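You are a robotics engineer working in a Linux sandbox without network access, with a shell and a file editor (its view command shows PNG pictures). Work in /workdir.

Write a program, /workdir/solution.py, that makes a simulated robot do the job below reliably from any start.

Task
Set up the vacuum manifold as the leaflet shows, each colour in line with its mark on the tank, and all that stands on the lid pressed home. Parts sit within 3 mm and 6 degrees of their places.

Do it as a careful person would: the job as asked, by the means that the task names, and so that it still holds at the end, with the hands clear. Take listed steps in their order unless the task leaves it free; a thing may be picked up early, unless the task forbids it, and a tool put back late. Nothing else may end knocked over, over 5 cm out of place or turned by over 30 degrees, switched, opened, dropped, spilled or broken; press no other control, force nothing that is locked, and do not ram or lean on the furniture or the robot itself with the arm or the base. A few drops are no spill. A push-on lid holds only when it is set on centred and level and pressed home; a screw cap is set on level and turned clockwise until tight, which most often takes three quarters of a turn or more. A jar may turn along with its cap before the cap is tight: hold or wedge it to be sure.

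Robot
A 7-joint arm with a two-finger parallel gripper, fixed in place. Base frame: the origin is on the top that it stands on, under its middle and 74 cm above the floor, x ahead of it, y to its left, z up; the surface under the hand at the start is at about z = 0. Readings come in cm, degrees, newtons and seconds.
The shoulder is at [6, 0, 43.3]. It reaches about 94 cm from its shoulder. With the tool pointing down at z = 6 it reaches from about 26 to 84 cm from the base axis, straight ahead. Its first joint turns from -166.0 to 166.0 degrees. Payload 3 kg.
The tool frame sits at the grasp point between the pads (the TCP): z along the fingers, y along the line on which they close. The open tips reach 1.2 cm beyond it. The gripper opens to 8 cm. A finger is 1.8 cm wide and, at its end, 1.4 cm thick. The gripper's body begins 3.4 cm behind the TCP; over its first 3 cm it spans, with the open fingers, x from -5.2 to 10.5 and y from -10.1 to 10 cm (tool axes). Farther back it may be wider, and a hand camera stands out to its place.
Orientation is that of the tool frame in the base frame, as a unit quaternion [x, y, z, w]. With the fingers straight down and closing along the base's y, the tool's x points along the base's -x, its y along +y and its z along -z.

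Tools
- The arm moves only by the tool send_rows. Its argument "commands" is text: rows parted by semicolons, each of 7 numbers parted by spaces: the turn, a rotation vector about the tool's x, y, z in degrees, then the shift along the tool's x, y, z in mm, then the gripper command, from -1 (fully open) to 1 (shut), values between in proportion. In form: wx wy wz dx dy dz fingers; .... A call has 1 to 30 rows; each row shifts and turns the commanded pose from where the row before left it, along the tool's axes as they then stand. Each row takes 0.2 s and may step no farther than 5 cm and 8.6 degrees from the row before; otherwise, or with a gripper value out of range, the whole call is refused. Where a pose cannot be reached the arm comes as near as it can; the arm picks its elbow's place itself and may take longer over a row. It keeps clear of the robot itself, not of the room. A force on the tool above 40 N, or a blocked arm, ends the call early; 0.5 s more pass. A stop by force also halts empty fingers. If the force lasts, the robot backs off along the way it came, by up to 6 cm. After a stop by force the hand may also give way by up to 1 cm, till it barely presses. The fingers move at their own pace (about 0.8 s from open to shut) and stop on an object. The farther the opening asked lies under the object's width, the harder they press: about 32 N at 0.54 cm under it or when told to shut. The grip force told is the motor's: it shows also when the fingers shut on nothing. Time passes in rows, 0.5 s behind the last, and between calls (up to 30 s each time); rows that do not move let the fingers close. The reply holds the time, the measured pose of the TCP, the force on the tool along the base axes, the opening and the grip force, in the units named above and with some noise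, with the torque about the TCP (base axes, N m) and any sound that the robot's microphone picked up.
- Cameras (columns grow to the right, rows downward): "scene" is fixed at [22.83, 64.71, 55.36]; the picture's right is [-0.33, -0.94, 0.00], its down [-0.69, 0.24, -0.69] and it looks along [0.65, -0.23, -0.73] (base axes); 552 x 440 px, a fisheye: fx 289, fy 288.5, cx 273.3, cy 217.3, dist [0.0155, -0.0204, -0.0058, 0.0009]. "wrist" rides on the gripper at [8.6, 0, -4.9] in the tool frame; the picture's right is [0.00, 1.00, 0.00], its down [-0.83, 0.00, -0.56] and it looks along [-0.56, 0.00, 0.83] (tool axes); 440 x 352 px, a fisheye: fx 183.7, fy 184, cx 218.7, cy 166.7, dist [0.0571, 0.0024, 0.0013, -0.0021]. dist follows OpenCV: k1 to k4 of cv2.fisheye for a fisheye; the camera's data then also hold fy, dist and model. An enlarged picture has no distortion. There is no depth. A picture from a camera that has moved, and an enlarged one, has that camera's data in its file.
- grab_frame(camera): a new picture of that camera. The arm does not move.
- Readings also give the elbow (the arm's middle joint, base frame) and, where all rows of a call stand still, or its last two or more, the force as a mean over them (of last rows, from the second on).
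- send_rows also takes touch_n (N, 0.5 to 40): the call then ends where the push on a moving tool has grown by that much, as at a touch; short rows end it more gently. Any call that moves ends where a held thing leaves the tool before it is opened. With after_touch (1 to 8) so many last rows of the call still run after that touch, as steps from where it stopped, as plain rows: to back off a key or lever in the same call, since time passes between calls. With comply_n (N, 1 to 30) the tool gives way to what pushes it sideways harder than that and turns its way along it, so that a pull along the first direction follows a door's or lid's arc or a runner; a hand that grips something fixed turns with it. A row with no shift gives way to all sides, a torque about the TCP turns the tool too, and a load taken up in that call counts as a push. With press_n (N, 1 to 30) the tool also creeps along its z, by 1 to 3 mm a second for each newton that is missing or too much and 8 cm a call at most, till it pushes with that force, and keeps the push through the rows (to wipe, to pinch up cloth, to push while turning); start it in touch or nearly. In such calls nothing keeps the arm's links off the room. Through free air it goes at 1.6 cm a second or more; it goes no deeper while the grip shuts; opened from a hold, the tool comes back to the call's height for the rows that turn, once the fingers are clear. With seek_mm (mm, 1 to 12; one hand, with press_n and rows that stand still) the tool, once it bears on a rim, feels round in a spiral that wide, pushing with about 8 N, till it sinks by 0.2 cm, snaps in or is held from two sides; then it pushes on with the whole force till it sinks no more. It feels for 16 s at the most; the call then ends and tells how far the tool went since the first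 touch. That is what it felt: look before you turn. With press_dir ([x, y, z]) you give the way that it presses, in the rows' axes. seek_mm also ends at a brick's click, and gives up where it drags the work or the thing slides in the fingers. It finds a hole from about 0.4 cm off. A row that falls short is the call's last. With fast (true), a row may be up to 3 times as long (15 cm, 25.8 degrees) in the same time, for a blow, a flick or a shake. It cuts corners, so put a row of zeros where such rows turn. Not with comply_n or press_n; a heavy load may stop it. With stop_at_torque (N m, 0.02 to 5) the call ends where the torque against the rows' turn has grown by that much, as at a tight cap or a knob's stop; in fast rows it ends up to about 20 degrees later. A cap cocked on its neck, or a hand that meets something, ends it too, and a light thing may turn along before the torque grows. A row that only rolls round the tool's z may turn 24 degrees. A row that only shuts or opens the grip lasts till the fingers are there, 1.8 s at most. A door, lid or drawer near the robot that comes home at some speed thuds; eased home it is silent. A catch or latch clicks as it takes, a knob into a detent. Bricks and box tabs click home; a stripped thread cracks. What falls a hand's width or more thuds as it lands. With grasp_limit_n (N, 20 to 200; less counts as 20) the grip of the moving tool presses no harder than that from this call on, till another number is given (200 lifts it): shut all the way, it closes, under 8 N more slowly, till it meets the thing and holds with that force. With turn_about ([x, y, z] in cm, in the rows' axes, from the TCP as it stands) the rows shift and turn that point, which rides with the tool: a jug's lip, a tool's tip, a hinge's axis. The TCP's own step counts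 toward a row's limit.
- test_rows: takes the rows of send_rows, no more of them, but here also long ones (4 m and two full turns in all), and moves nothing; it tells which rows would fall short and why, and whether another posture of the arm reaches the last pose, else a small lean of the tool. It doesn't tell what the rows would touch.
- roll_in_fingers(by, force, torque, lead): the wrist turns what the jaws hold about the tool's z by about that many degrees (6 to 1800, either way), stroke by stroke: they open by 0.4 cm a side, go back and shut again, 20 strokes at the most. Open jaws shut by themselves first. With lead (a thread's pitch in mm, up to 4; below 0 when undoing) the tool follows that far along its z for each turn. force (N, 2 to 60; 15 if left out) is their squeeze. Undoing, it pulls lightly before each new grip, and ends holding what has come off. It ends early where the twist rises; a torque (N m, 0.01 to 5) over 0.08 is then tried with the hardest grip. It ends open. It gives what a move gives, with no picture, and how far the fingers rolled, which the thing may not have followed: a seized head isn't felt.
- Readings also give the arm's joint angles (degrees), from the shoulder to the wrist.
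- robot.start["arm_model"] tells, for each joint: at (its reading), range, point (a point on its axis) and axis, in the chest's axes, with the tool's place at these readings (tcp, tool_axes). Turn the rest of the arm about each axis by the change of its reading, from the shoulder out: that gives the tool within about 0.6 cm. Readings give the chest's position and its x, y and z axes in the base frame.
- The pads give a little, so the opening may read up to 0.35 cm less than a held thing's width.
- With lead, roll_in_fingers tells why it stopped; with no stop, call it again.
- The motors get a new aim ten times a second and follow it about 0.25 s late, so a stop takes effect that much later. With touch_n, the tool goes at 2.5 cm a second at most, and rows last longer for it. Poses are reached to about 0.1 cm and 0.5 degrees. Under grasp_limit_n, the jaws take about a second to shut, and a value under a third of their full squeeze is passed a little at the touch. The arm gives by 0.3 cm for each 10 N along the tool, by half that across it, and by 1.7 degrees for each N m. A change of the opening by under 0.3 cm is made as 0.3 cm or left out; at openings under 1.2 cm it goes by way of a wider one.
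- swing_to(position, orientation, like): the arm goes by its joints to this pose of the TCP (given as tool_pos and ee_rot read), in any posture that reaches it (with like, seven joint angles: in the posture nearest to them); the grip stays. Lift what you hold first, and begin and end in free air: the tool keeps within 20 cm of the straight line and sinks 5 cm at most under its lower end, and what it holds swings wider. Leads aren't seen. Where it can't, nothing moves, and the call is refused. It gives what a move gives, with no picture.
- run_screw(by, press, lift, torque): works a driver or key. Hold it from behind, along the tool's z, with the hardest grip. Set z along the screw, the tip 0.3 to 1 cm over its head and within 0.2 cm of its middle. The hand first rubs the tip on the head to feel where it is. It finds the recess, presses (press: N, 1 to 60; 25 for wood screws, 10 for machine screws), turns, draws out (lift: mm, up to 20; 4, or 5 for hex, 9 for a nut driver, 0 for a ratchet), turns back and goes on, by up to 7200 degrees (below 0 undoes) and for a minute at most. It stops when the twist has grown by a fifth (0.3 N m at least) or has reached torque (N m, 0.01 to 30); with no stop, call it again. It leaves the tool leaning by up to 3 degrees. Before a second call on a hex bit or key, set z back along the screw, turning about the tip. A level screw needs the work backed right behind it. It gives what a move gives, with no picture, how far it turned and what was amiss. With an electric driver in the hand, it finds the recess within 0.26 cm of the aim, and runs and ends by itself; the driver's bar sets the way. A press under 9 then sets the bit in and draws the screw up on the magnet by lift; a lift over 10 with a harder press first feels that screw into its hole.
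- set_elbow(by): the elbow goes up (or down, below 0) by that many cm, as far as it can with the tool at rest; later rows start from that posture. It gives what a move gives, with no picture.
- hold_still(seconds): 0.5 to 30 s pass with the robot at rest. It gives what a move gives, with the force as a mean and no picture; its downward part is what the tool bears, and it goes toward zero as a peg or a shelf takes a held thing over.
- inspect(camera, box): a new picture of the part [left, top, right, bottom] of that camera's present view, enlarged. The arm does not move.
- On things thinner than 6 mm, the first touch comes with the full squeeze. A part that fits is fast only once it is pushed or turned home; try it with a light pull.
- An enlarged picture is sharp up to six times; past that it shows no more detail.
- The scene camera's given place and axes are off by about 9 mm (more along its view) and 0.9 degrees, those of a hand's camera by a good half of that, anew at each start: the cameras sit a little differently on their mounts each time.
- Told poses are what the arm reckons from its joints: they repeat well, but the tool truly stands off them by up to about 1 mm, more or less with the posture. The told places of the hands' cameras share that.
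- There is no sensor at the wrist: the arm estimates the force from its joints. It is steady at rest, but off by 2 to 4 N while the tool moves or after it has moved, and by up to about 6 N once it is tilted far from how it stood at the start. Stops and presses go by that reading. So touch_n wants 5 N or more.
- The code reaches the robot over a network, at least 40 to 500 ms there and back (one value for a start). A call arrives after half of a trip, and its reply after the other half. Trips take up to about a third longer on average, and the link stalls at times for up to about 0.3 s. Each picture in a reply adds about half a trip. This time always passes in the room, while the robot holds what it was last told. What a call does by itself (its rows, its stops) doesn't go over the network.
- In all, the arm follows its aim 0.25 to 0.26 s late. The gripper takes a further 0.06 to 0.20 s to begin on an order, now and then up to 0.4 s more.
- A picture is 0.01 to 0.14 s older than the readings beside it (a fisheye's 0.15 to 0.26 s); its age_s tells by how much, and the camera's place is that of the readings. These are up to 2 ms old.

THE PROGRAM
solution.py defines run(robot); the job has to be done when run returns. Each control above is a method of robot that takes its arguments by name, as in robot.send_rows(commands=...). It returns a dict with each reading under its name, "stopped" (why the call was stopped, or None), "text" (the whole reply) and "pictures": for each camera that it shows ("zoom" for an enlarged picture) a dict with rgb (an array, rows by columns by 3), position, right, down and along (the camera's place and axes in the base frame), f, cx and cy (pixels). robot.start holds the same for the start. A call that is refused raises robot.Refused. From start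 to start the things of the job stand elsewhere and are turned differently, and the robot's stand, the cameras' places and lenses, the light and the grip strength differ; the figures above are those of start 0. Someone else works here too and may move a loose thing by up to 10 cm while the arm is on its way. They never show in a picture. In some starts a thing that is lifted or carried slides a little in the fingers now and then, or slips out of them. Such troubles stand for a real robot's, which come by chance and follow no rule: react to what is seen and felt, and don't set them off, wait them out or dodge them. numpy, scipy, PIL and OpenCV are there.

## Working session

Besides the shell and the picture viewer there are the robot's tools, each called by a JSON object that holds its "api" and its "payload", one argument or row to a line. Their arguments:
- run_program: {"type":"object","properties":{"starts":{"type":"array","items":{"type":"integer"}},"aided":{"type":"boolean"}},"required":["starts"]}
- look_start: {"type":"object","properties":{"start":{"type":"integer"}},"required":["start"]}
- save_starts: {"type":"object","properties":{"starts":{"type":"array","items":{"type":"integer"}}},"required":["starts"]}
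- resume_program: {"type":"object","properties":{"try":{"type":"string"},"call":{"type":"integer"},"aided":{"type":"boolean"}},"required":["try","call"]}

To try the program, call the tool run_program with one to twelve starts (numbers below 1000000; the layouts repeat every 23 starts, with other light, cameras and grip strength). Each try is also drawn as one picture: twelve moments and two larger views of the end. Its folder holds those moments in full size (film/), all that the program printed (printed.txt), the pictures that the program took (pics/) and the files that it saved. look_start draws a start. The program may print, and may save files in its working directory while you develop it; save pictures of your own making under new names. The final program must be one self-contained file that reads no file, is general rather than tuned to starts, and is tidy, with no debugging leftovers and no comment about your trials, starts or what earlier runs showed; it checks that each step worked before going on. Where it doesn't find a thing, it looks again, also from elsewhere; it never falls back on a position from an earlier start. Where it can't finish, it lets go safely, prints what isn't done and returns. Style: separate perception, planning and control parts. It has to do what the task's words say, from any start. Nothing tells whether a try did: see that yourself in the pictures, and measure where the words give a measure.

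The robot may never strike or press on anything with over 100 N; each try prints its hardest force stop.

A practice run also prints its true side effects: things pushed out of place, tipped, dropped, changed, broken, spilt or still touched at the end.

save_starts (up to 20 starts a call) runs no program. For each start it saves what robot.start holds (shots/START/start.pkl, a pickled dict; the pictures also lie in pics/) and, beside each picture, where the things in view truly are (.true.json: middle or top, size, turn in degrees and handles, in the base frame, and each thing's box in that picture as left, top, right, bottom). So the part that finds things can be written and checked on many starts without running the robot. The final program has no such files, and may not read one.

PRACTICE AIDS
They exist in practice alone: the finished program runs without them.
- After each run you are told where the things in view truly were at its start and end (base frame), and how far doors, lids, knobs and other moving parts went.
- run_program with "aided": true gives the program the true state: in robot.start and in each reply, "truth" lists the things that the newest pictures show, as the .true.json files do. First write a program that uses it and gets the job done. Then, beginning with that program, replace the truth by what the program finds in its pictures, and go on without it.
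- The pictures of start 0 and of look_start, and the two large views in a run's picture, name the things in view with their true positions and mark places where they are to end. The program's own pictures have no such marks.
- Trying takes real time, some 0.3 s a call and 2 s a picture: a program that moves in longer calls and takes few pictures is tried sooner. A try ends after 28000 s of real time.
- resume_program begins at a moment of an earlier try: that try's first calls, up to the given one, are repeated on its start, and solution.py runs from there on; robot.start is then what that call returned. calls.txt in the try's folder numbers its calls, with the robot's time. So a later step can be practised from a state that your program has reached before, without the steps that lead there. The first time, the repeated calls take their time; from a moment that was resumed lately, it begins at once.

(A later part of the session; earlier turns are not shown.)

View /workdir/v/wa.png

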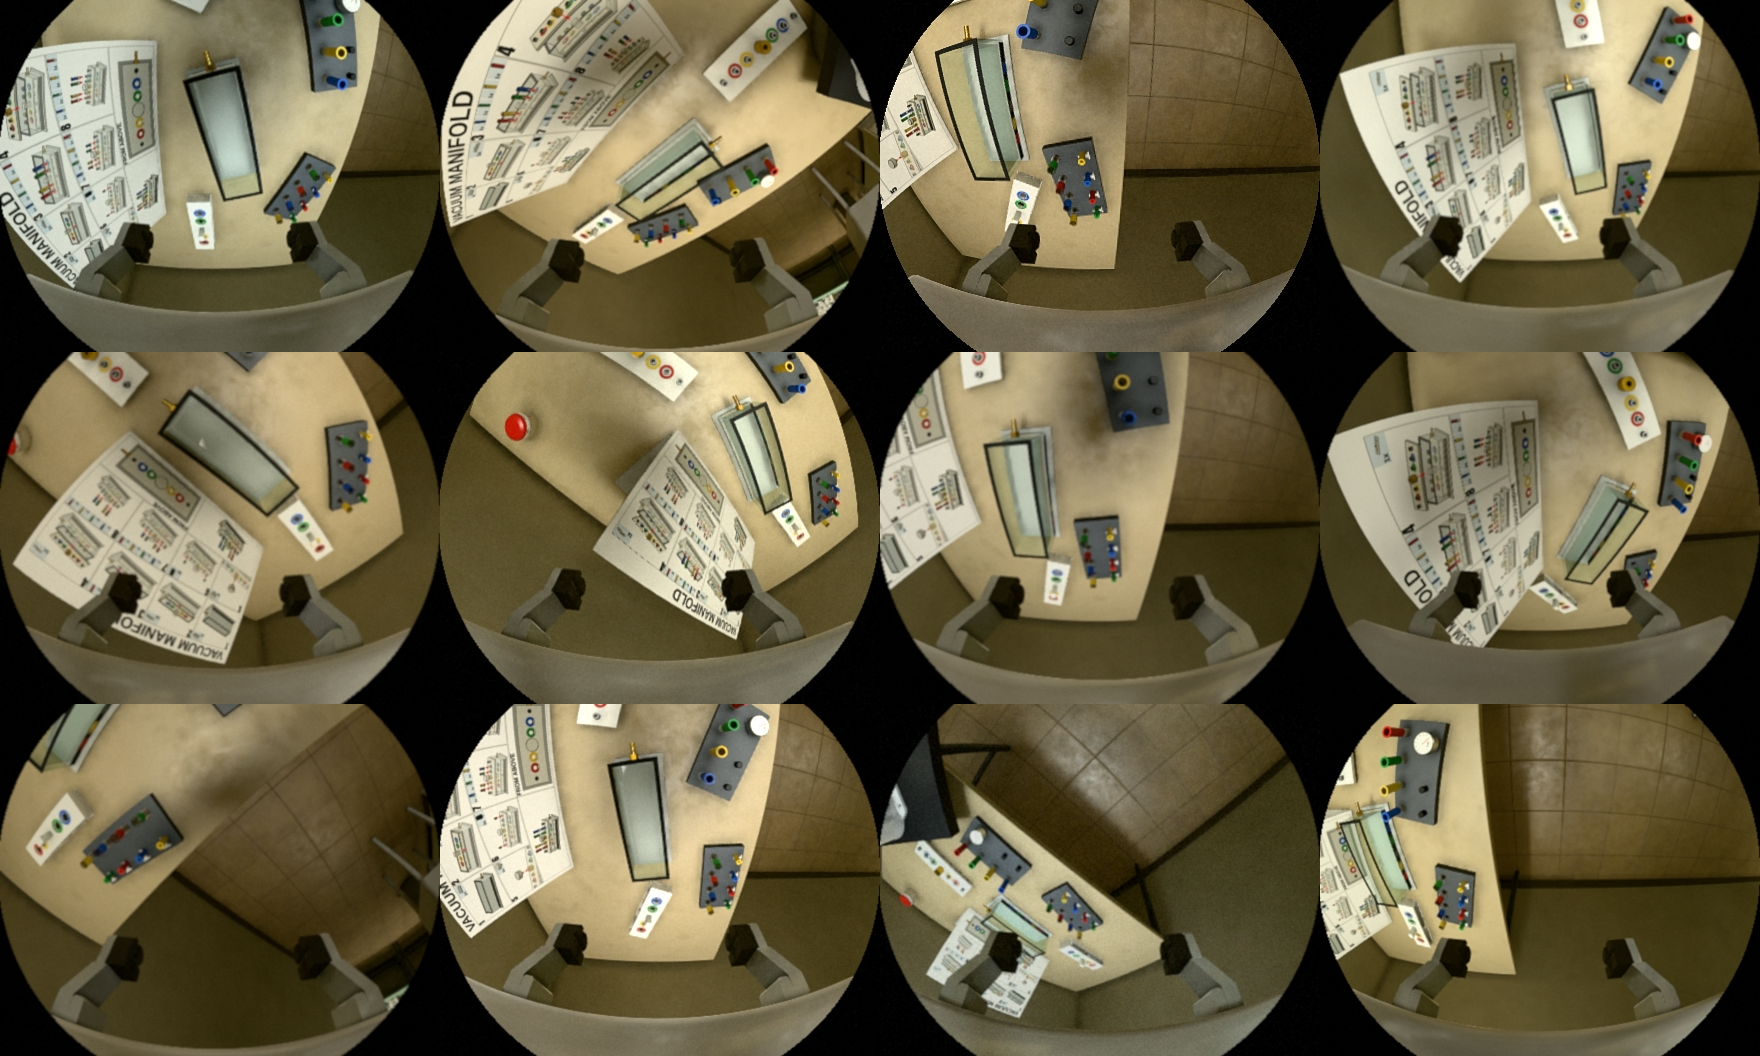

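View /workdir/v/s.png

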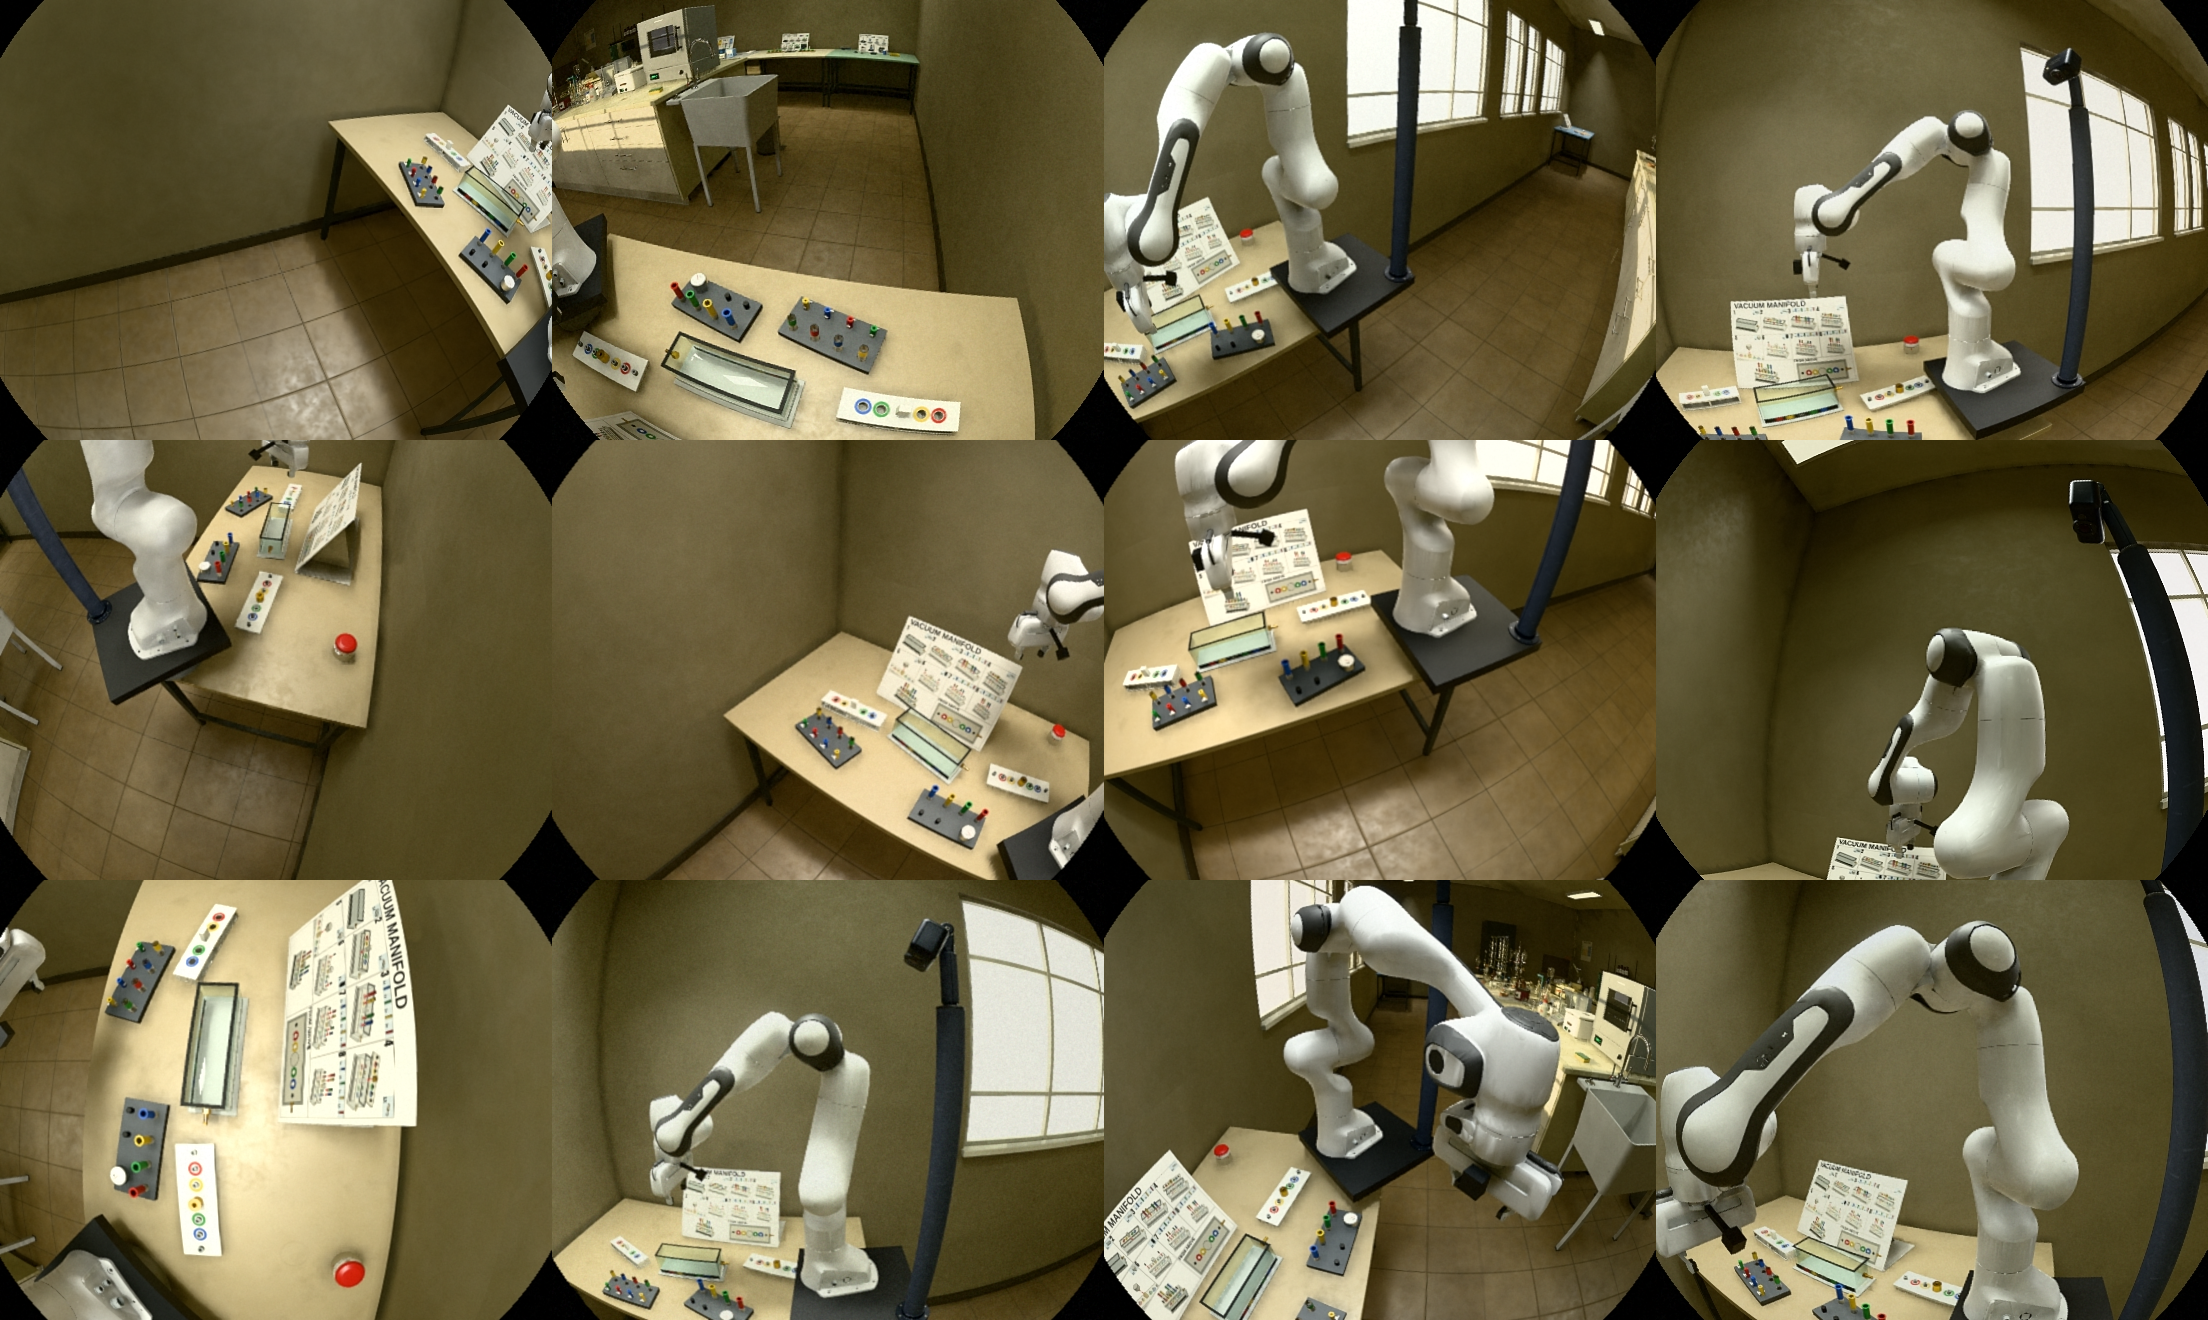

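```bash
cd /workdir; cat > solution.py <<'E'
def run(robot):
    r = robot.inspect(camera="scene", box=[70, 292, 210, 392]); print(r["text"])
    print({k:(v if k!='rgb' else v.shape) for k,v in r["pictures"]["zoom"].items()})
    robot.inspect(camera="scene", box=[72, 295, 142, 345])
    robot.inspect(camera="scene", box=[135, 292, 205, 342])
    robot.inspect(camera="scene", box=[75, 325, 145, 390])
    robot.inspect(camera="scene", box=[135, 325, 210, 390])
    r = robot.inspect(camera="wrist", box=[200, 60, 330, 200]); print(r["text"])
    print({k:(v if k!='rgb' else v.shape) for k,v in r["pictures"]["zoom"].items()})
    r = robot.send_rows(commands="0 0 0 0 0 -10 -1"); print(r["text"]); print(r.keys(), r["pictures"].keys())
    r = robot.grab_frame(camera="wrist"); print(r["text"]); print(r.keys(), r["pictures"].keys())
    r = robot.test_rows(commands="0 0 0 -400 0 200 -1"); print(r["text"]); print(r.keys())
    print([a for a in dir(robot) if not a.startswith('__')])
E
```

```text
(no output)
```

{"api": "run_program", "payload": {
  "starts": [3],
  "aided": true
}}

```text
start 3: the program ran to its end; ended at 2 s after 9 calls; force stops 0; side effects: none; picture: runs/003_start3/film.png
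truly, at the start (base frame, cm): manifold tank middle [53.4, -8.6, 4.3], turned -164.0 degrees; vial carrier middle [84.7, -10.2, 3.2], turned -156.0 degrees; manifold lid middle [23.3, -11.0, 1.9], turned -167.0 degrees; red vial middle [70.2, 7.6, 3.3], turned -170.0 degrees; yellow vial middle [80.1, 9.3, 3.3], turned -170.0 degrees; green vial middle [65.3, 6.8, 3.3], turned -170.0 degrees; blue vial middle [75.1, 8.5, 3.3], turned -170.0 degrees; red tap middle [74.2, 14.2, 2.9], turned -170.0 degrees; red cartridge middle [26.2, 10.5, 4.3], turned 159.0 degrees; yellow tap middle [64.3, 12.5, 2.9], turned -170.0 degrees; yellow cartridge middle [35.5, 7.0, 4.3], turned 159.0 degrees; green tap middle [79.1, 15.0, 2.9], turned -170.0 degrees; green cartridge middle [30.8, 8.8, 4.3], turned 159.0 degrees; blue tap middle [69.3, 13.3, 2.9], turned -170.0 degrees; blue cartridge middle [40.2, 5.3, 4.3], turned 159.0 degrees; black stopper middle [42.1, 10.4, 2.3], turned 159.0 degrees
truly, at the end (base frame, cm): manifold tank middle [53.4, -8.6, 4.3], turned -164.0 degrees; vial carrier middle [84.7, -10.2, 3.2], turned -156.0 degrees; manifold lid middle [23.3, -11.0, 1.9], turned -167.0 degrees; red vial middle [70.2, 7.6, 3.3], turned -170.0 degrees; yellow vial middle [80.1, 9.3, 3.3], turned -170.0 degrees; green vial middle [65.3, 6.8, 3.3], turned -170.0 degrees; blue vial middle [75.1, 8.5, 3.3], turned -170.0 degrees; red tap middle [74.2, 14.2, 2.9], turned -170.0 degrees; red cartridge middle [26.2, 10.5, 4.3], turned 159.0 degrees; yellow tap middle [64.3, 12.5, 2.9], turned -170.0 degrees; yellow cartridge middle [35.5, 7.0, 4.3], turned 159.0 degrees; green tap middle [79.1, 15.0, 2.9], turned -170.0 degrees; green cartridge middle [30.8, 8.8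, 4.3], turned 159.0 degrees; blue tap middle [69.3, 13.3, 2.9], turned -170.0 degrees; blue cartridge middle [40.2, 5.3, 4.3], turned 159.0 degrees; black stopper middle [42.1, 10.4, 2.3], turned 159.0 degrees
2.40 times; it has an f, cx and cy of its own
{'position': array([39.56, 63.8 , 56.24]), 'right': array([-0.9384,  0.3456,  0.    ]), 'down': array([ 0.0135,  0.0367, -0.9992]), 'along': array([-0.3454, -0.9376, -0.0391]), 'f': 694.3, 'cx': 709.8, 'cy': -123.2, 'age_s': 0.24, 'rgb': (552, 552, 3)}
2.58 times; it has an f, cx and cy of its own
{'position': array([ 36.57, -17.73,  40.34]), 'right': array([-1.1e-03,  1.0e+00, -2.0e-04]), 'down': array([0.827 , 0.001 , 0.5622]), 'along': array([ 5.622e-01,  5.000e-04, -8.270e-01]), 'f': 474.5, 'cx': 67.2, 'cy': 343.1, 'age_s': 0.197, 'rgb': (440, 440, 3)}
time_s: 1.4
tool_pos: [45.14, -17.73, 36.37]
ee_rot: [-0.001, 1.0, 0.0, 0.0]
wrist_force: [1.6, 0.5, -1.0]
torque: [0.1, 0.13, -0.18]
opening: 8.0
finger_force: 0.1
joint angles: [11.4, -18.5, -35.6, 145.7, -13.8, 50.4, -13.9]
elbow: [3.39, -5.4, 75.41]
joints allow a turn about the tool's z of: [140.0, -230.0]
chest position: [0.0, 0.02, 43.3]
chest axes: [[1.0, 0.0, 0.0], [0.0, 1.0, 0.0], [0.0, 0.0, 1.0]]
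dict_keys(['stopped', 'text', 'time_s', 'tool_pos', 'ee_rot', 'wrist_force', 'torque', 'opening', 'finger_force', 'joint angles', 'elbow', "joints allow a turn about the tool's z of", 'chest position', 'chest axes', 'truth', 'pictures']) dict_keys([])
taken
dict_keys(['stopped', 'text', 'taken', 'truth', 'pictures']) dict_keys(['wrist'])
would fall short: row 1 (row 1: the arm is stretched; short by 0.8 cm and 0.0 degrees; no clear posture reaches the last pose from here; it does with the tool turned by [0.0, -30.0, 0.0] degrees about the base axes)
dict_keys(['stopped', 'text', 'would fall short', 'truth', 'pictures'])
['Refused', '_answer', '_n', 'start']
```

```bash
cd /workdir; ls runs/003_start3 runs/003_start3/pics; cat runs/003_start3/calls.txt; python3 -c "
import cv2, numpy as np, glob
f=sorted(glob.glob('runs/003_start3/pics/*zoom*.png'))
ims=[cv2.resize(cv2.imread(x),(552,552)) for x in f]
cv2.imwrite('v/a.png', np.vstack([np.hstack(ims[:3]),np.hstack(ims[3:6])]))
"
```

```text
runs/003_start3:
calls.txt
film
film.png
pics
printed.txt
solution.py

runs/003_start3/pics:
000_scene.json
000_scene.png
000_wrist.json
000_wrist.png
001_zoom.json
001_zoom.png
002_zoom.json
002_zoom.png
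003_zoom.json
003_zoom.png
004_zoom.json
004_zoom.png
005_zoom.json
005_zoom.png
006_zoom.json
006_zoom.png
008_wrist.json
008_wrist.png
1 0.1 s inspect
2 0.2 s inspect
3 0.3 s inspect
4 0.4 s inspect
5 0.5 s inspect
6 0.6 s inspect
7 1.4 s send_rows
8 1.5 s grab_frame
9 1.6 s test_rows
```

View /workdir/v/a.png

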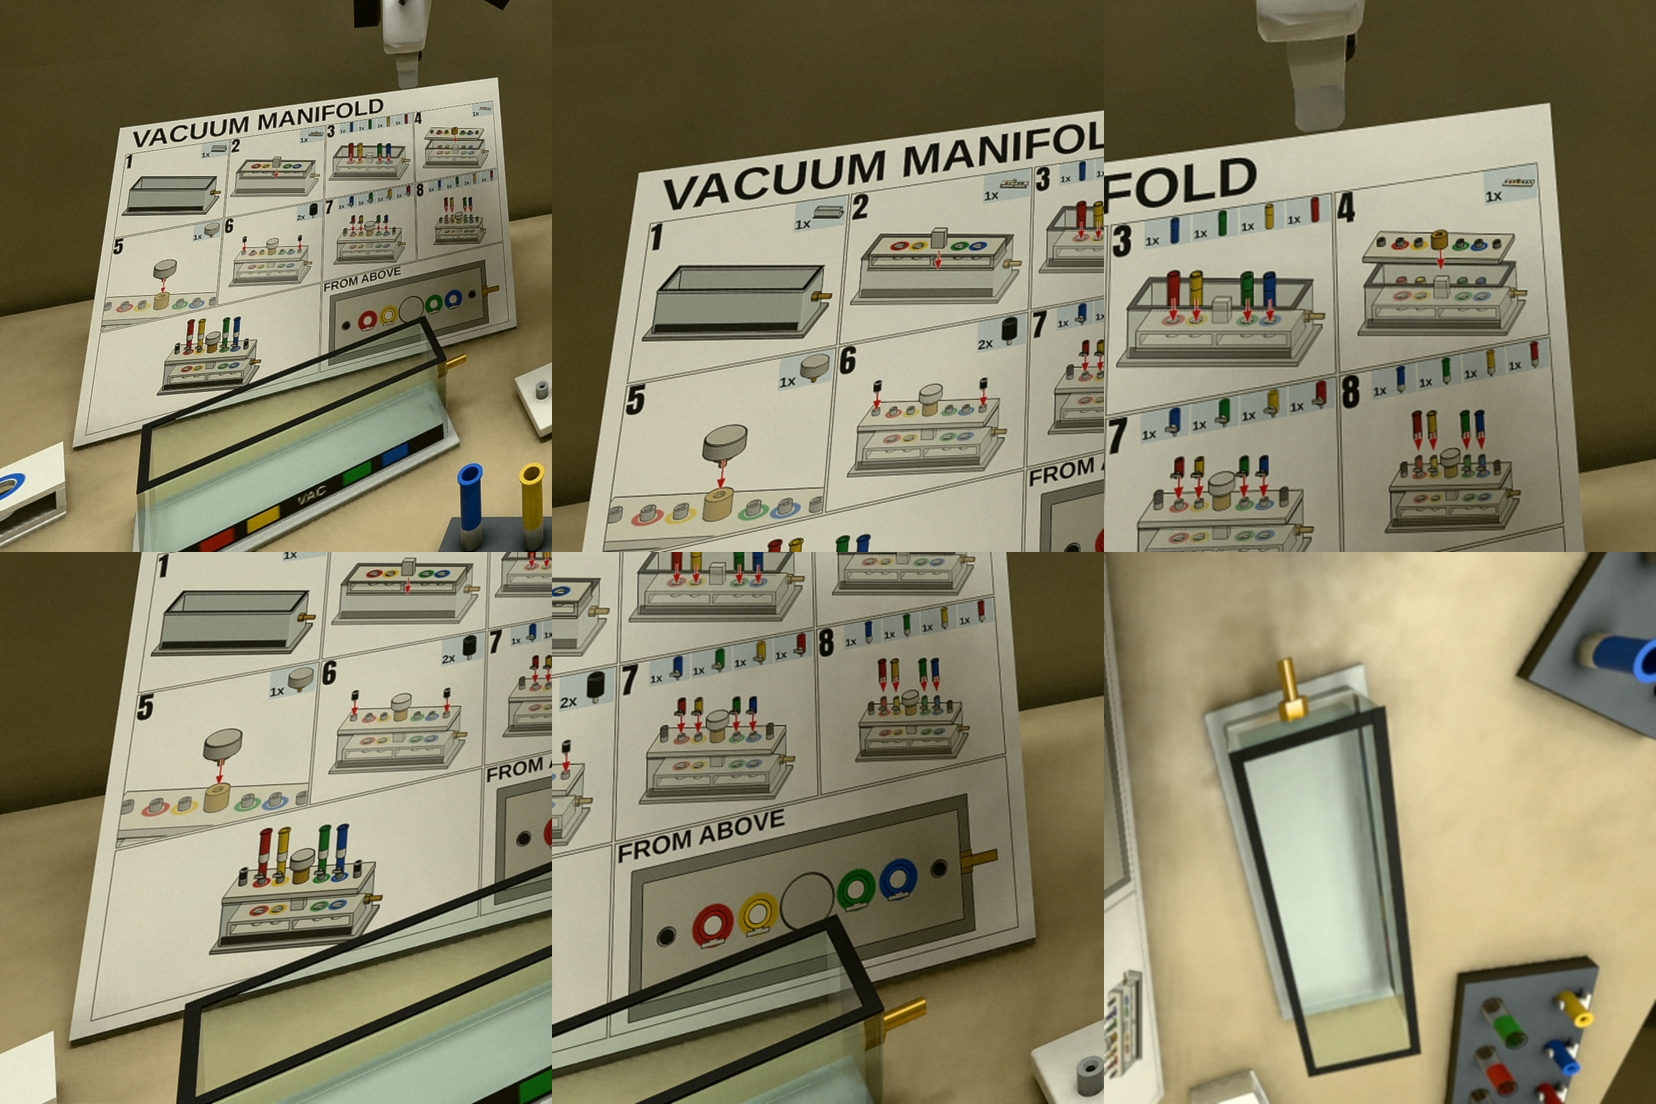

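```bash
cd /workdir; mkdir -p dev; cat > dev/explib.py <<'E'
import numpy as np, cv2, pickle
from scipy.spatial.transform import Rotation as Rot
np.set_printoptions(precision=2, suppress=True, linewidth=160)
def down(yaw, lean=0.0):
    """yaw: direction the camera looks towards; lean>0: fingers point that way"""
    return (Rot.from_euler('z', yaw, degrees=True)*Rot.from_euler('y', -lean, degrees=True)).as_matrix() @ np.diag([-1.,1,-1])
class Arm:
    def __init__(s, robot):
        s.r=robot; s.g=-1.0; s.take(robot.start); s.cp,s.cR=s.p.copy(),s.R.copy()
        w=robot.start['pictures']['wrist']; s.w=w
        s.Rc=s.R.T@np.array([w['right'],w['down'],w['along']]).T; s.pc=s.R.T@(w['position']-s.p)
        s.log=[]
    def take(s,r):
        s.last=r; s.p=np.array(r['tool_pos']); s.R=Rot.from_quat(r['ee_rot']).as_matrix(); s.q=np.array(r['joint angles'])
    def rows(s,p,R,step=4.0,turn=8.0,p0=None,R0=None):
        p0=s.cp if p0 is None else p0; R0=s.cR if R0 is None else R0
        w=Rot.from_matrix(R0.T@R).as_rotvec(degrees=True); d=np.array(p)-p0
        n=int(max(1,np.ceil(np.linalg.norm(d)/step),np.ceil(np.linalg.norm(w)/turn)))
        out=[];Rk=R0
        for k in range(n):
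            out.append(list(w/n)+list(Rk.T@d/n*10)+[s.g]); Rk=Rk@Rot.from_rotvec(w/n,degrees=True).as_matrix()
        return out
    def fmt(s,rows): return ';'.join(' '.join('%.4f'%v for v in r) for r in rows)
    def go(s,p,R=None,step=4.0,quiet=False,**kw):
        R=s.cR if R is None else R; p=np.array(p,float)
        rows=s.rows(p,R,step)
        for i in range(0,len(rows),30):
            r=s.r.send_rows(commands=s.fmt(rows[i:i+30]),**kw); s.take(r)
            if r['stopped']: break
        e=s.p-p; a=np.degrees(Rot.from_matrix(s.R@R.T).as_rotvec())
        if not quiet: print('go',p,'err',e,a,'q',s.q,'F',r['wrist_force'],'stop',r['stopped'], [l for l in r['text'].split('\n') if 'short' in l])
        if r['stopped'] or np.linalg.norm(e)>0.5 or kw.get('press_n'): s.cp,s.cR=s.p.copy(),s.R.copy()
        else: s.cp,s.cR=p,R
        return r
    def grip(s,width,**kw):
        s.g=float(np.clip(1-width/4,-1,1)); r=s.r.send_rows(commands='0 0 0 0 0 0 %.4f'%s.g,**kw); s.take(r)
        print('grip',width,r['opening'],r['finger_force'],r['wrist_force'],r['tool_pos']); return r
    def pix(s,X):
        w=s.w; c=s.Rc.T@(s.R.T@(np.array(X,float)-s.p)-s.pc); rr=np.hypot(c[0],c[1]); th=np.arctan2(rr,c[2]); k=w['dist']
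        td=th*(1+k[0]*th**2+k[1]*th**4+k[2]*th**6+k[3]*th**8)
        return np.array([w['cx']+w['f']*td*c[0]/max(rr,1e-9), w['cy']+w['fy']*td*c[1]/max(rr,1e-9)]), np.linalg.norm(c)
    def zoom(s,X,rad,tag=''):
        u,d=s.pix(X); h=s.w['f']*np.arctan(rad/d)
        box=[int(max(0,u[0]-h)),int(max(0,u[1]-h)),int(min(440,u[0]+h)),int(min(352,u[1]+h))]
        r=s.r.inspect(camera='wrist',box=box); s.keep(r,'zoom',tag); return r
    def frame(s,tag=''):
        r=s.r.grab_frame(camera='wrist'); s.keep(r,'wrist',tag); return r
    def keep(s,r,k,tag):
        s.log.append(dict(tag=tag,pic=r['pictures'][k],p=s.p,R=s.R,q=s.q,truth=r.get('truth'),opening=s.last['opening']))
    def scene_zoom(s,X,rad,tag=''):
        w=s.r.start['pictures']['scene']; c=np.array([w['right'],w['down'],w['along']])@(np.array(X,float)-w['position'])
        rr=np.hypot(c[0],c[1]); th=np.arctan2(rr,c[2]); k=w['dist']; td=th*(1+k[0]*th**2+k[1]*th**4+k[2]*th**6+k[3]*th**8)
        u=np.array([w['cx']+w['f']*td*c[0]/rr, w['cy']+w['fy']*td*c[1]/rr]); h=w['f']*np.arctan(rad/np.linalg.norm(c))
        box=[int(max(0,u[0]-h)),int(max(0,u[1]-h)),int(min(552,u[0]+h)),int(min(440,u[1]+h))]
        r=s.r.inspect(camera='scene',box=box); s.keep(r,'zoom',tag); return r
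    def save(s): pickle.dump(s.log,open('log.pkl','wb'))
def truth(robot):
    t=robot.start['truth']; t=t['things'] if isinstance(t,dict) else t
    return {x['name']:x for x in t}
E
cat > dev/e1.py <<'E'
def run(robot):
    a=Arm(robot); T=truth(robot); print(a.pc,a.Rc)
    C=lambda n: np.array(T[n]['centre'])
    try:
        # hand geometry from the scene camera
        a.go([35,25,30],down(0)); a.scene_zoom(a.p+[0,0,6],13,'hand0')
        a.go([35,25,30],down(90)); a.scene_zoom(a.p+[0,0,6],13,'hand90')
        a.grip(2.0); a.scene_zoom(a.p+[0,0,2],6,'hand90n')
        a.frame('f'); a.zoom(a.p,3.5,'fingers'); a.grip(8)
        a.scene_zoom([10,0,8],22,'base')
        for n,yaw,h,rad in [('green cartridge',-21,16,5),('black stopper',-21,12,5),('blue tap',10,13,5),('blue vial',10,14,5)]:
            c=C(n); R=down(yaw)
            a.go([a.p[0],a.p[1],22]); a.go([c[0],c[1],22],R); a.go([c[0],c[1],h],R)
            a.frame(n); a.zoom(c,rad,n)
            if n=='green cartridge': a.zoom(c+[-2.7,7,0],4,'gauge')
        c=C('vial carrier'); R=down(24)
        a.go([a.p[0],a.p[1],22]); a.go(c+[-5,-2,15],R); a.frame('carrier'); a.zoom(c,9,'carrier')
        c=C('manifold tank'); R=down(16)
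        a.go([a.p[0],a.p[1],22]); a.go(c+[6,2,18],R); a.frame('tank'); a.zoom(c,14,'tank')
        c=C('manifold lid')
        a.go([36,-8,22],down(13)); a.go([34,-8,18],down(-75)); a.frame('lid');a.go([30,-10,18],down(-167));a.frame('lid'); a.zoom(c,9,'lid')
    finally: a.save()
E
cat dev/explib.py dev/e1.py > solution.py
```

```text
(no output)
```

{"api": "run_program", "payload": {
  "starts": [3],
  "aided": true
}}

```text
start 3: the program ran to its end; ended at 42 s after 45 calls; force stops 0; side effects: none; picture: runs/004_start3/film.png
truly, at the start (base frame, cm): manifold tank middle [53.4, -8.6, 4.3], turned -164.0 degrees; vial carrier middle [84.7, -10.2, 3.2], turned -156.0 degrees; manifold lid middle [23.3, -11.0, 1.9], turned -167.0 degrees; red vial middle [70.2, 7.6, 3.3], turned -170.0 degrees; yellow vial middle [80.1, 9.3, 3.3], turned -170.0 degrees; green vial middle [65.3, 6.8, 3.3], turned -170.0 degrees; blue vial middle [75.1, 8.5, 3.3], turned -170.0 degrees; red tap middle [74.2, 14.2, 2.9], turned -170.0 degrees; red cartridge middle [26.2, 10.5, 4.3], turned 159.0 degrees; yellow tap middle [64.3, 12.5, 2.9], turned -170.0 degrees; yellow cartridge middle [35.5, 7.0, 4.3], turned 159.0 degrees; green tap middle [79.1, 15.0, 2.9], turned -170.0 degrees; green cartridge middle [30.8, 8.8, 4.3], turned 159.0 degrees; blue tap middle [69.3, 13.3, 2.9], turned -170.0 degrees; blue cartridge middle [40.2, 5.3, 4.3], turned 159.0 degrees; black stopper middle [42.1, 10.4, 2.3], turned 159.0 degrees
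truly, at the end (base frame, cm): manifold tank middle [53.4, -8.6, 4.3], turned -164.0 degrees; vial carrier middle [84.7, -10.2, 3.2], turned -156.0 degrees; manifold lid middle [23.3, -11.0, 1.9], turned -167.0 degrees; red vial middle [70.2, 7.6, 3.3], turned -170.0 degrees; yellow vial middle [80.1, 9.3, 3.3], turned -170.0 degrees; green vial middle [65.3, 6.8, 3.3], turned -170.0 degrees; blue vial middle [75.1, 8.5, 3.3], turned -170.0 degrees; red tap middle [74.2, 14.2, 2.9], turned -170.0 degrees; red cartridge middle [26.2, 10.5, 4.3], turned 159.0 degrees; yellow tap middle [64.3, 12.5, 2.9], turned -170.0 degrees; yellow cartridge middle [35.5, 7.0, 4.3], turned 159.0 degrees; green tap middle [79.1, 15.0, 2.9], turned -170.0 degrees; green cartridge middle [30.8, 8.8, 4.3], turned 159.0 degrees; blue tap middle [69.3, 13.3, 2.9], turned -170.0 degrees; blue cartridge middle [40.2, 5.3, 4.3], turned 159.0 degrees; black stopper middle [42.1, 10.4, 2.3], turned 159.0 degrees
F [0.4, 0.4, 0.2] stop None []
go [30.78  8.79 22.  ] err [-0.08  0.04 -1.59] [-0.2   0.15  0.02] q [-36.  -41.3  81.2 173.8  73.9  42.6  -5.6] F [0.6, -0.7, -0.9] stop None ["out of reach, approached as far as the arm can: row 2 (row 2: the arm would meet the robot's body; short by 1.6 cm and 0.0 degrees)"]
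go [42.1 10.4 22. ] err [ 0.09 -0.03 -0.06] [0.18 0.32 0.02] q [-65.3 -38.1  92.4 155.1  63.4  43.9  -6.7] F [0.5, 0.5, 0.6] stop None []
go [42.1 10.4 12. ] err [0.06 0.06 0.  ] [0.25 0.07 0.02] q [-88.7 -43.5 121.8 148.9  84.   36.2 -19.7] F [1.4, 0.4, 0.5] stop None []
go [42.16 10.46 22.  ] err [ 0.06  0.04 -0.07] [0.25 0.07 0.02] q [-65.1 -35.7  92.3 155.4  61.7  41.7  -5.5] F [0.6, 0.2, -0.4] stop None []
go [69.3 13.3 22. ] err [ 0.1  -0.03 -0.05] [ 0.23  0.02 -0.02] q [-119.5  -52.4  122.5  101.4   52.6   57.6  -28.2] F [-0.4, 1.1, 0.1] stop None []
go [69.3 13.3 13. ] err [ 0.07  0.01 -0.07] [ 0.22  0.13 -0.02] q [-123.9  -60.7  129.4   98.6   59.4   51.8  -30.9] F [-0.3, 0.1, 1.4] stop None []
go [69.37 13.31 22.  ] err [ 0.03 -0.04 -0.01] [ 0.23  0.02 -0.02] q [-118.9  -53.1  121.6  101.3   53.6   58.2  -28.6] F [0.8, 0.1, -0.5] stop None []
go [75.1  8.5 22. ] err [ 0.02  0.   -0.1 ] [ 0.21  0.25 -0.02] q [-130.8  -58.9  123.5   88.    53.4   63.2  -30.1] F [0.4, 1.5, 0.0] stop None []
go [75.1  8.5 14. ] err [ 0.04 -0.02 -0.04] [ 0.23  0.02 -0.13] q [-134.3  -65.3  129.3   85.9   57.    57.2  -31.1] F [1.5, -0.4, 1.1] stop None []
go [75.14  8.48 22.  ] err [ 0.02 -0.02 -0.06] [ 0.23  0.02 -0.13] q [-130.9  -58.7  123.8   88.1   53.2   62.9  -30.1] F [0.6, -0.4, 0.1] stop None []
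go [ 79.7 -12.2  18.2] err [ 0.01 -0.08 -0.15] [ 0.2   0.16 -0.35] q [-157.6  -68.   128.7   70.1   52.9   65.6  -55.2] F [0.3, -0.5, 0.1] stop None []
go [ 79.71 -12.28  22.  ] err [ 0.02 -0.07 -0.06] [ 0.2   0.16 -0.21] q [-156.6  -65.   126.6   70.8   51.7   68.5  -55.1] F [0.1, -0.2, 0.3] stop None []
go [59.4 -6.6 22.3] err [ 0.02  0.01 -0.12] [ 0.13 -0.1   0.1 ] q [-121.8  -41.7  114.5  125.9   54.    48.6  -58.8] F [0.6, -0.6, 0.2] stop None []
go [36. -8. 22.] err [ 0.05 -0.02 -0.05] [ 0.35 -0.07 -0.03] q [-76.2 -30.8  76.9 167.3  59.3  36.  -68.1] F [1.7, -0.3, 0.4] stop None []
go [34. -8. 18.] err [ 0.04 -0.02 -0.05] [ 0.    0.   -0.05] q [-88.3 -38.   95.5 167.2  79.3  38.6   7.4] F [0.9, 0.3, -0.4] stop None []
go [ 30. -10.  18.] err [-0.01  0.01 -0.02] [ 0.25 -0.2  -0.14] q [-86.4 -43.9  92.8 172.3  85.1  44.3  91.7] F [1.7, 1.2, -0.5] stop None []
```

```bash
cd /workdir; head -c 2500 runs/004_start3/printed.txt; ls runs/004_start3; cat > dev/mont.py <<'E'
import sys,pickle,cv2,numpy as np,glob
def load(run):
    f=glob.glob(f'/workdir/runs/{run}*/**/log.pkl',recursive=True)[0]
    return pickle.load(open(f,'rb'))
def mont(ims,cols,size,out='/workdir/v/a.png',labels=None):
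    o=[]
    for i,im in enumerate(ims):
        s=size/max(im.shape[:2]); im=cv2.resize(im,None,fx=s,fy=s,interpolation=cv2.INTER_CUBIC if s>1 else cv2.INTER_AREA)
        c=np.zeros((size,size,3),np.uint8); c[:im.shape[0],:im.shape[1]]=im[:size,:size]
        if labels: cv2.putText(c,labels[i],(4,14),0,0.45,(255,0,255),1,cv2.LINE_AA)
        o.append(c)
    while len(o)%cols: o.append(np.zeros_like(o[0]))
    cv2.imwrite(out,np.vstack([np.hstack(o[i:i+cols]) for i in range(0,len(o),cols)])[:,:,::-1])
if __name__=='__main__':
    L=load(sys.argv[1])
    if len(sys.argv)<3:
        for i,l in enumerate(L): print(i,l['tag'],l['pic']['rgb'].shape,l['pic']['f'])
    else:
        idx=eval(sys.argv[2]); mont([L[i]['pic']['rgb'] for i in idx],int(sys.argv[3]),int(sys.argv[4]),labels=[f"{i} {L[i]['tag']}" for i in idx])
E
python3 dev/mont.py 004; python3 dev/mont.py 004 [0,1,2,3,4,5] 3 520
```

```text
[ 8.57  0.04 -4.94] [[-0.   -0.83 -0.56]
 [ 1.   -0.   -0.  ]
 [ 0.   -0.56  0.83]]
go [35. 25. 30.] err [ 0.02 -0.01 -0.03] [-0.23 -0.11  0.  ] q [ 36.6 -15.7   4.5 157.8   1.7  37.9  39.6] F [0.4, -0.8, 0.3] stop None []
go [35. 25. 30.] err [ 0.04 -0.04  0.  ] [-0.08  0.24  0.  ] q [ 47.8 -15.7  -7.7 157.6  -3.2  38.3 -47. ] F [1.3, -0.6, -0.2] stop None []
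grip 2.0 2.0 0.1 [1.3, -0.5, -0.3] [35.04, 24.96, 30.0]
grip 8 8.0 0.0 [1.3, -0.5, -0.2] [35.04, 24.96, 29.99]
go [35.04 24.96 22.  ] err [0.09 0.02 0.  ] [-0.16  0.   -0.16] q [ 48.3  -1.6  -7.8 159.3  -0.7  22.3 -48.6] F [1.1, 0.1, 0.2] stop None []
go [30.8  8.8 22. ] err [0.5  1.63 0.01] [ 0.07 -0.25 11.36] q [-27.4 -35.6  70.4 173.8  62.9  37.9  -8.3] F [0.5, -0.2, 0.0] stop None ["out of reach, approached as far as the arm can: row 13 (row 13: the arm would meet the robot's body; short by 0.5 cm and 3.0 degrees)"]
go [30.8  8.8 16. ] err [-0.02 -0.01 -0.01] [ 0.11 -0.02  0.13] q [-62.9 -17.8 105.5 170.9  76.9  17.7 -12.1] F [0.4, 0.4, 0.2] stop None []
go [30.78  8.79 22.  ] err [-0.08  0.04 -1.59] [-0.2   0.15  0.02] q [-36.  -41.3  81.2 173.8  73.9  42.6  -5.6] F [0.6, -0.7, -0.9] stop None ["out of reach, approached as far as the arm can: row 2 (row 2: the arm would meet the robot's body; short by 1.6 cm and 0.0 degrees)"]
go [42.1 10.4 22. ] err [ 0.09 -0.03 -0.06] [0.18 0.32 0.02] q [-65.3 -38.1  92.4 155.1  63.4  43.9  -6.7] F [0.5, 0.5, 0.6] stop None []
go [42.1 10.4 12. ] err [0.06 0.06 0.  ] [0.25 0.07 0.02] q [-88.7 -43.5 121.8 148.9  84.   36.2 -19.7] F [1.4, 0.4, 0.5] stop None []
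go [42.16 10.46 22.  ] err [ 0.06  0.04 -0.07] [0.25 0.07 0.02] q [-65.1 -35.7  92.3 155.4  61.7  41.7  -5.5] F [0.6, 0.2, -0.4] stop None []
go [69.3 13.3 22. ] err [ 0.1  -0.03 -0.05] [ 0.23  0.02 -0.02] q [-119.5  -52.4  122.5  101.4   52.6   57.6  -28.2] F [-0.4, 1.1, 0.1] stop None []
go [69.3 13.3 13. ] err [ 0.07  0.01 -0.07] [ 0.22  0.13 -0.02] q [-123.9  -60.7  129.4   98.6   59.4   51.8  -30.9] F [-0.3, 0.1, 1.4] stop None []
go [69.37 13.31 22.  ] err [ 0.03 -0.04 -0.01] [ 0.23  0.02 -0.02] q [-118.9  -53.1  121.6  101.3   53.6   58.2  -28.6] F [0.8, 0.1, -0.5] stop None []
go [75.1  8.5 22. ] err [ 0.02  0.   -0.1 ] [ 0.21  0.25 -0.02] q [-130.8  -58.9  123.5   88.    53.4   63.2  -30.1] F [0.4, 1.5, 0.0] stop None []
go [75.1  8.5 14. ] err [ 0.04 -0.02 -0.04] [ 0.23  0.02 -0.13] q [-134.3  -65.3  129.3   85.9   57.    57.2  -31.1] F [1.5, -0.4, 1.1] stop None []
go [75.14  8.48 22.  ] err [ calls.txt
film
film.png
log.pkl
pics
printed.txt
solution.py
0 hand0 (552, 552, 3) 640.8
1 hand90 (552, 552, 3) 640.8
2 hand90n (552, 552, 3) 1427.7
3 f (352, 440, 3) 183.7
4 fingers (440, 440, 3) 492.8
5 base (552, 552, 3) 786.4
6 green cartridge (352, 440, 3) 183.7
7 green cartridge (440, 440, 3) 791.4
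8 gauge (440, 440, 3) 764.1
9 black stopper (352, 440, 3) 183.7
10 black stopper (440, 440, 3) 724.9
11 blue tap (352, 440, 3) 183.7
12 blue tap (440, 440, 3) 738.6
13 blue vial (352, 440, 3) 183.7
14 blue vial (440, 440, 3) 752.0
15 carrier (352, 440, 3) 183.7
16 carrier (440, 440, 3) 571.1
17 tank (352, 440, 3) 183.7
18 tank (440, 440, 3) 273.4
19 lid (352, 440, 3) 183.7
20 lid (352, 440, 3) 183.7
21 lid (440, 440, 3) 617.2
```

View /workdir/v/a.png

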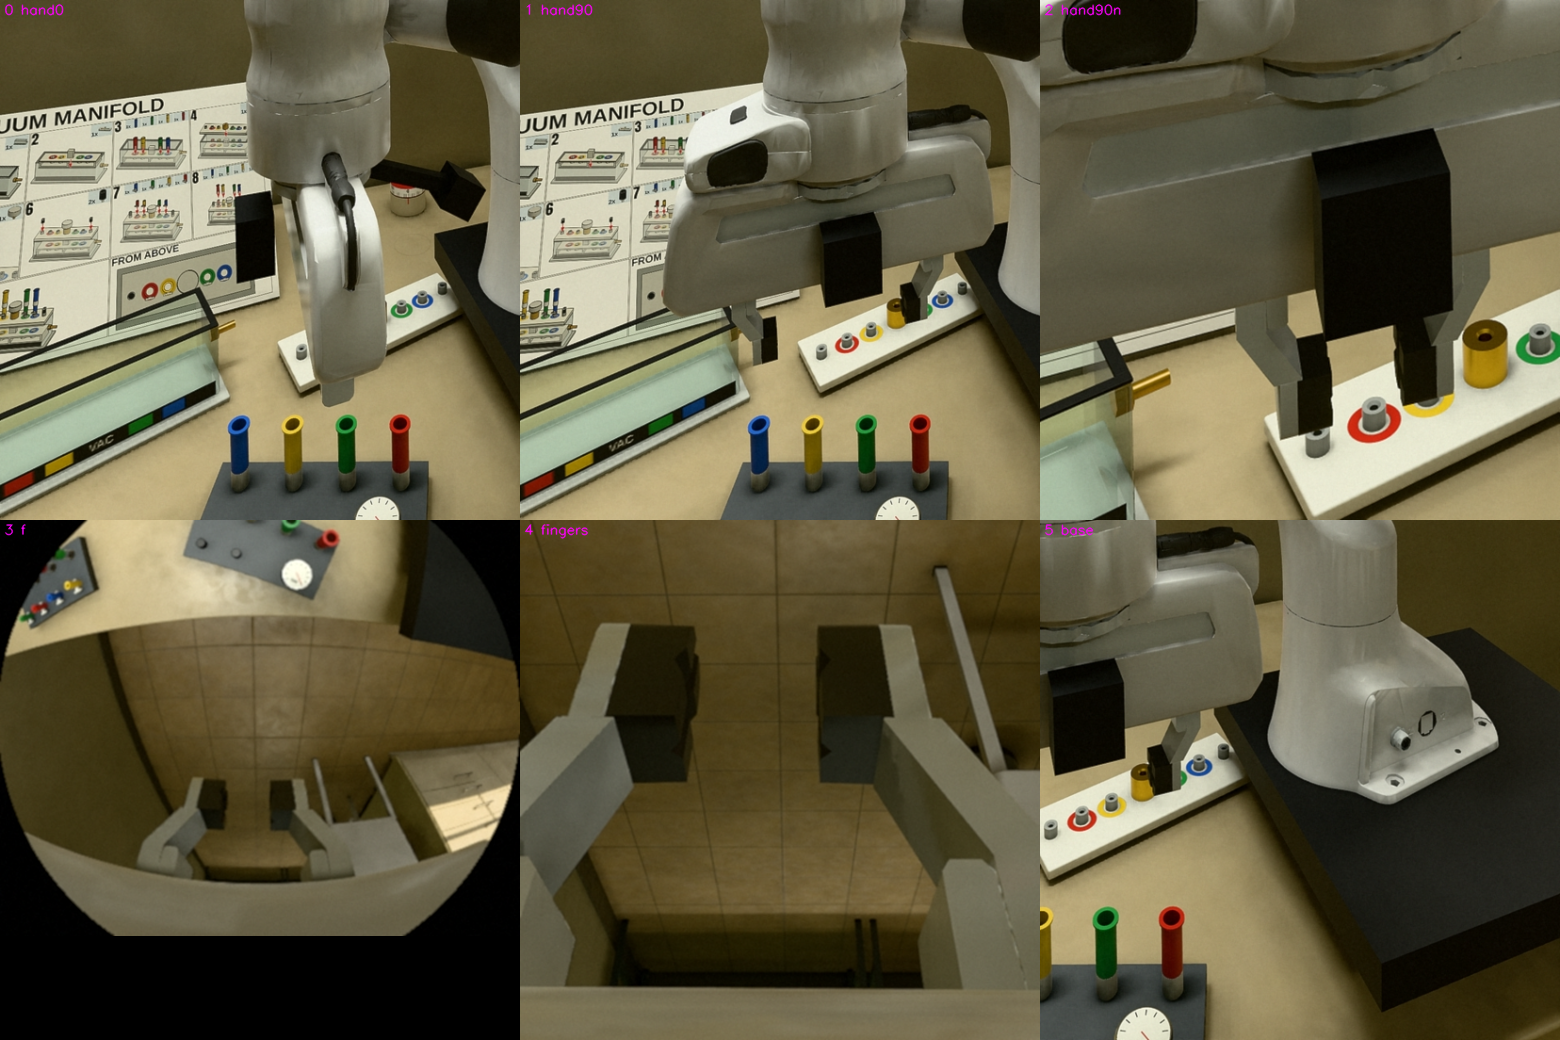

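```bash
cd /workdir; python3 dev/mont.py 004 [7,8,10,12,14,16,18,21,20] 3 520
```

```text
(no output)
```

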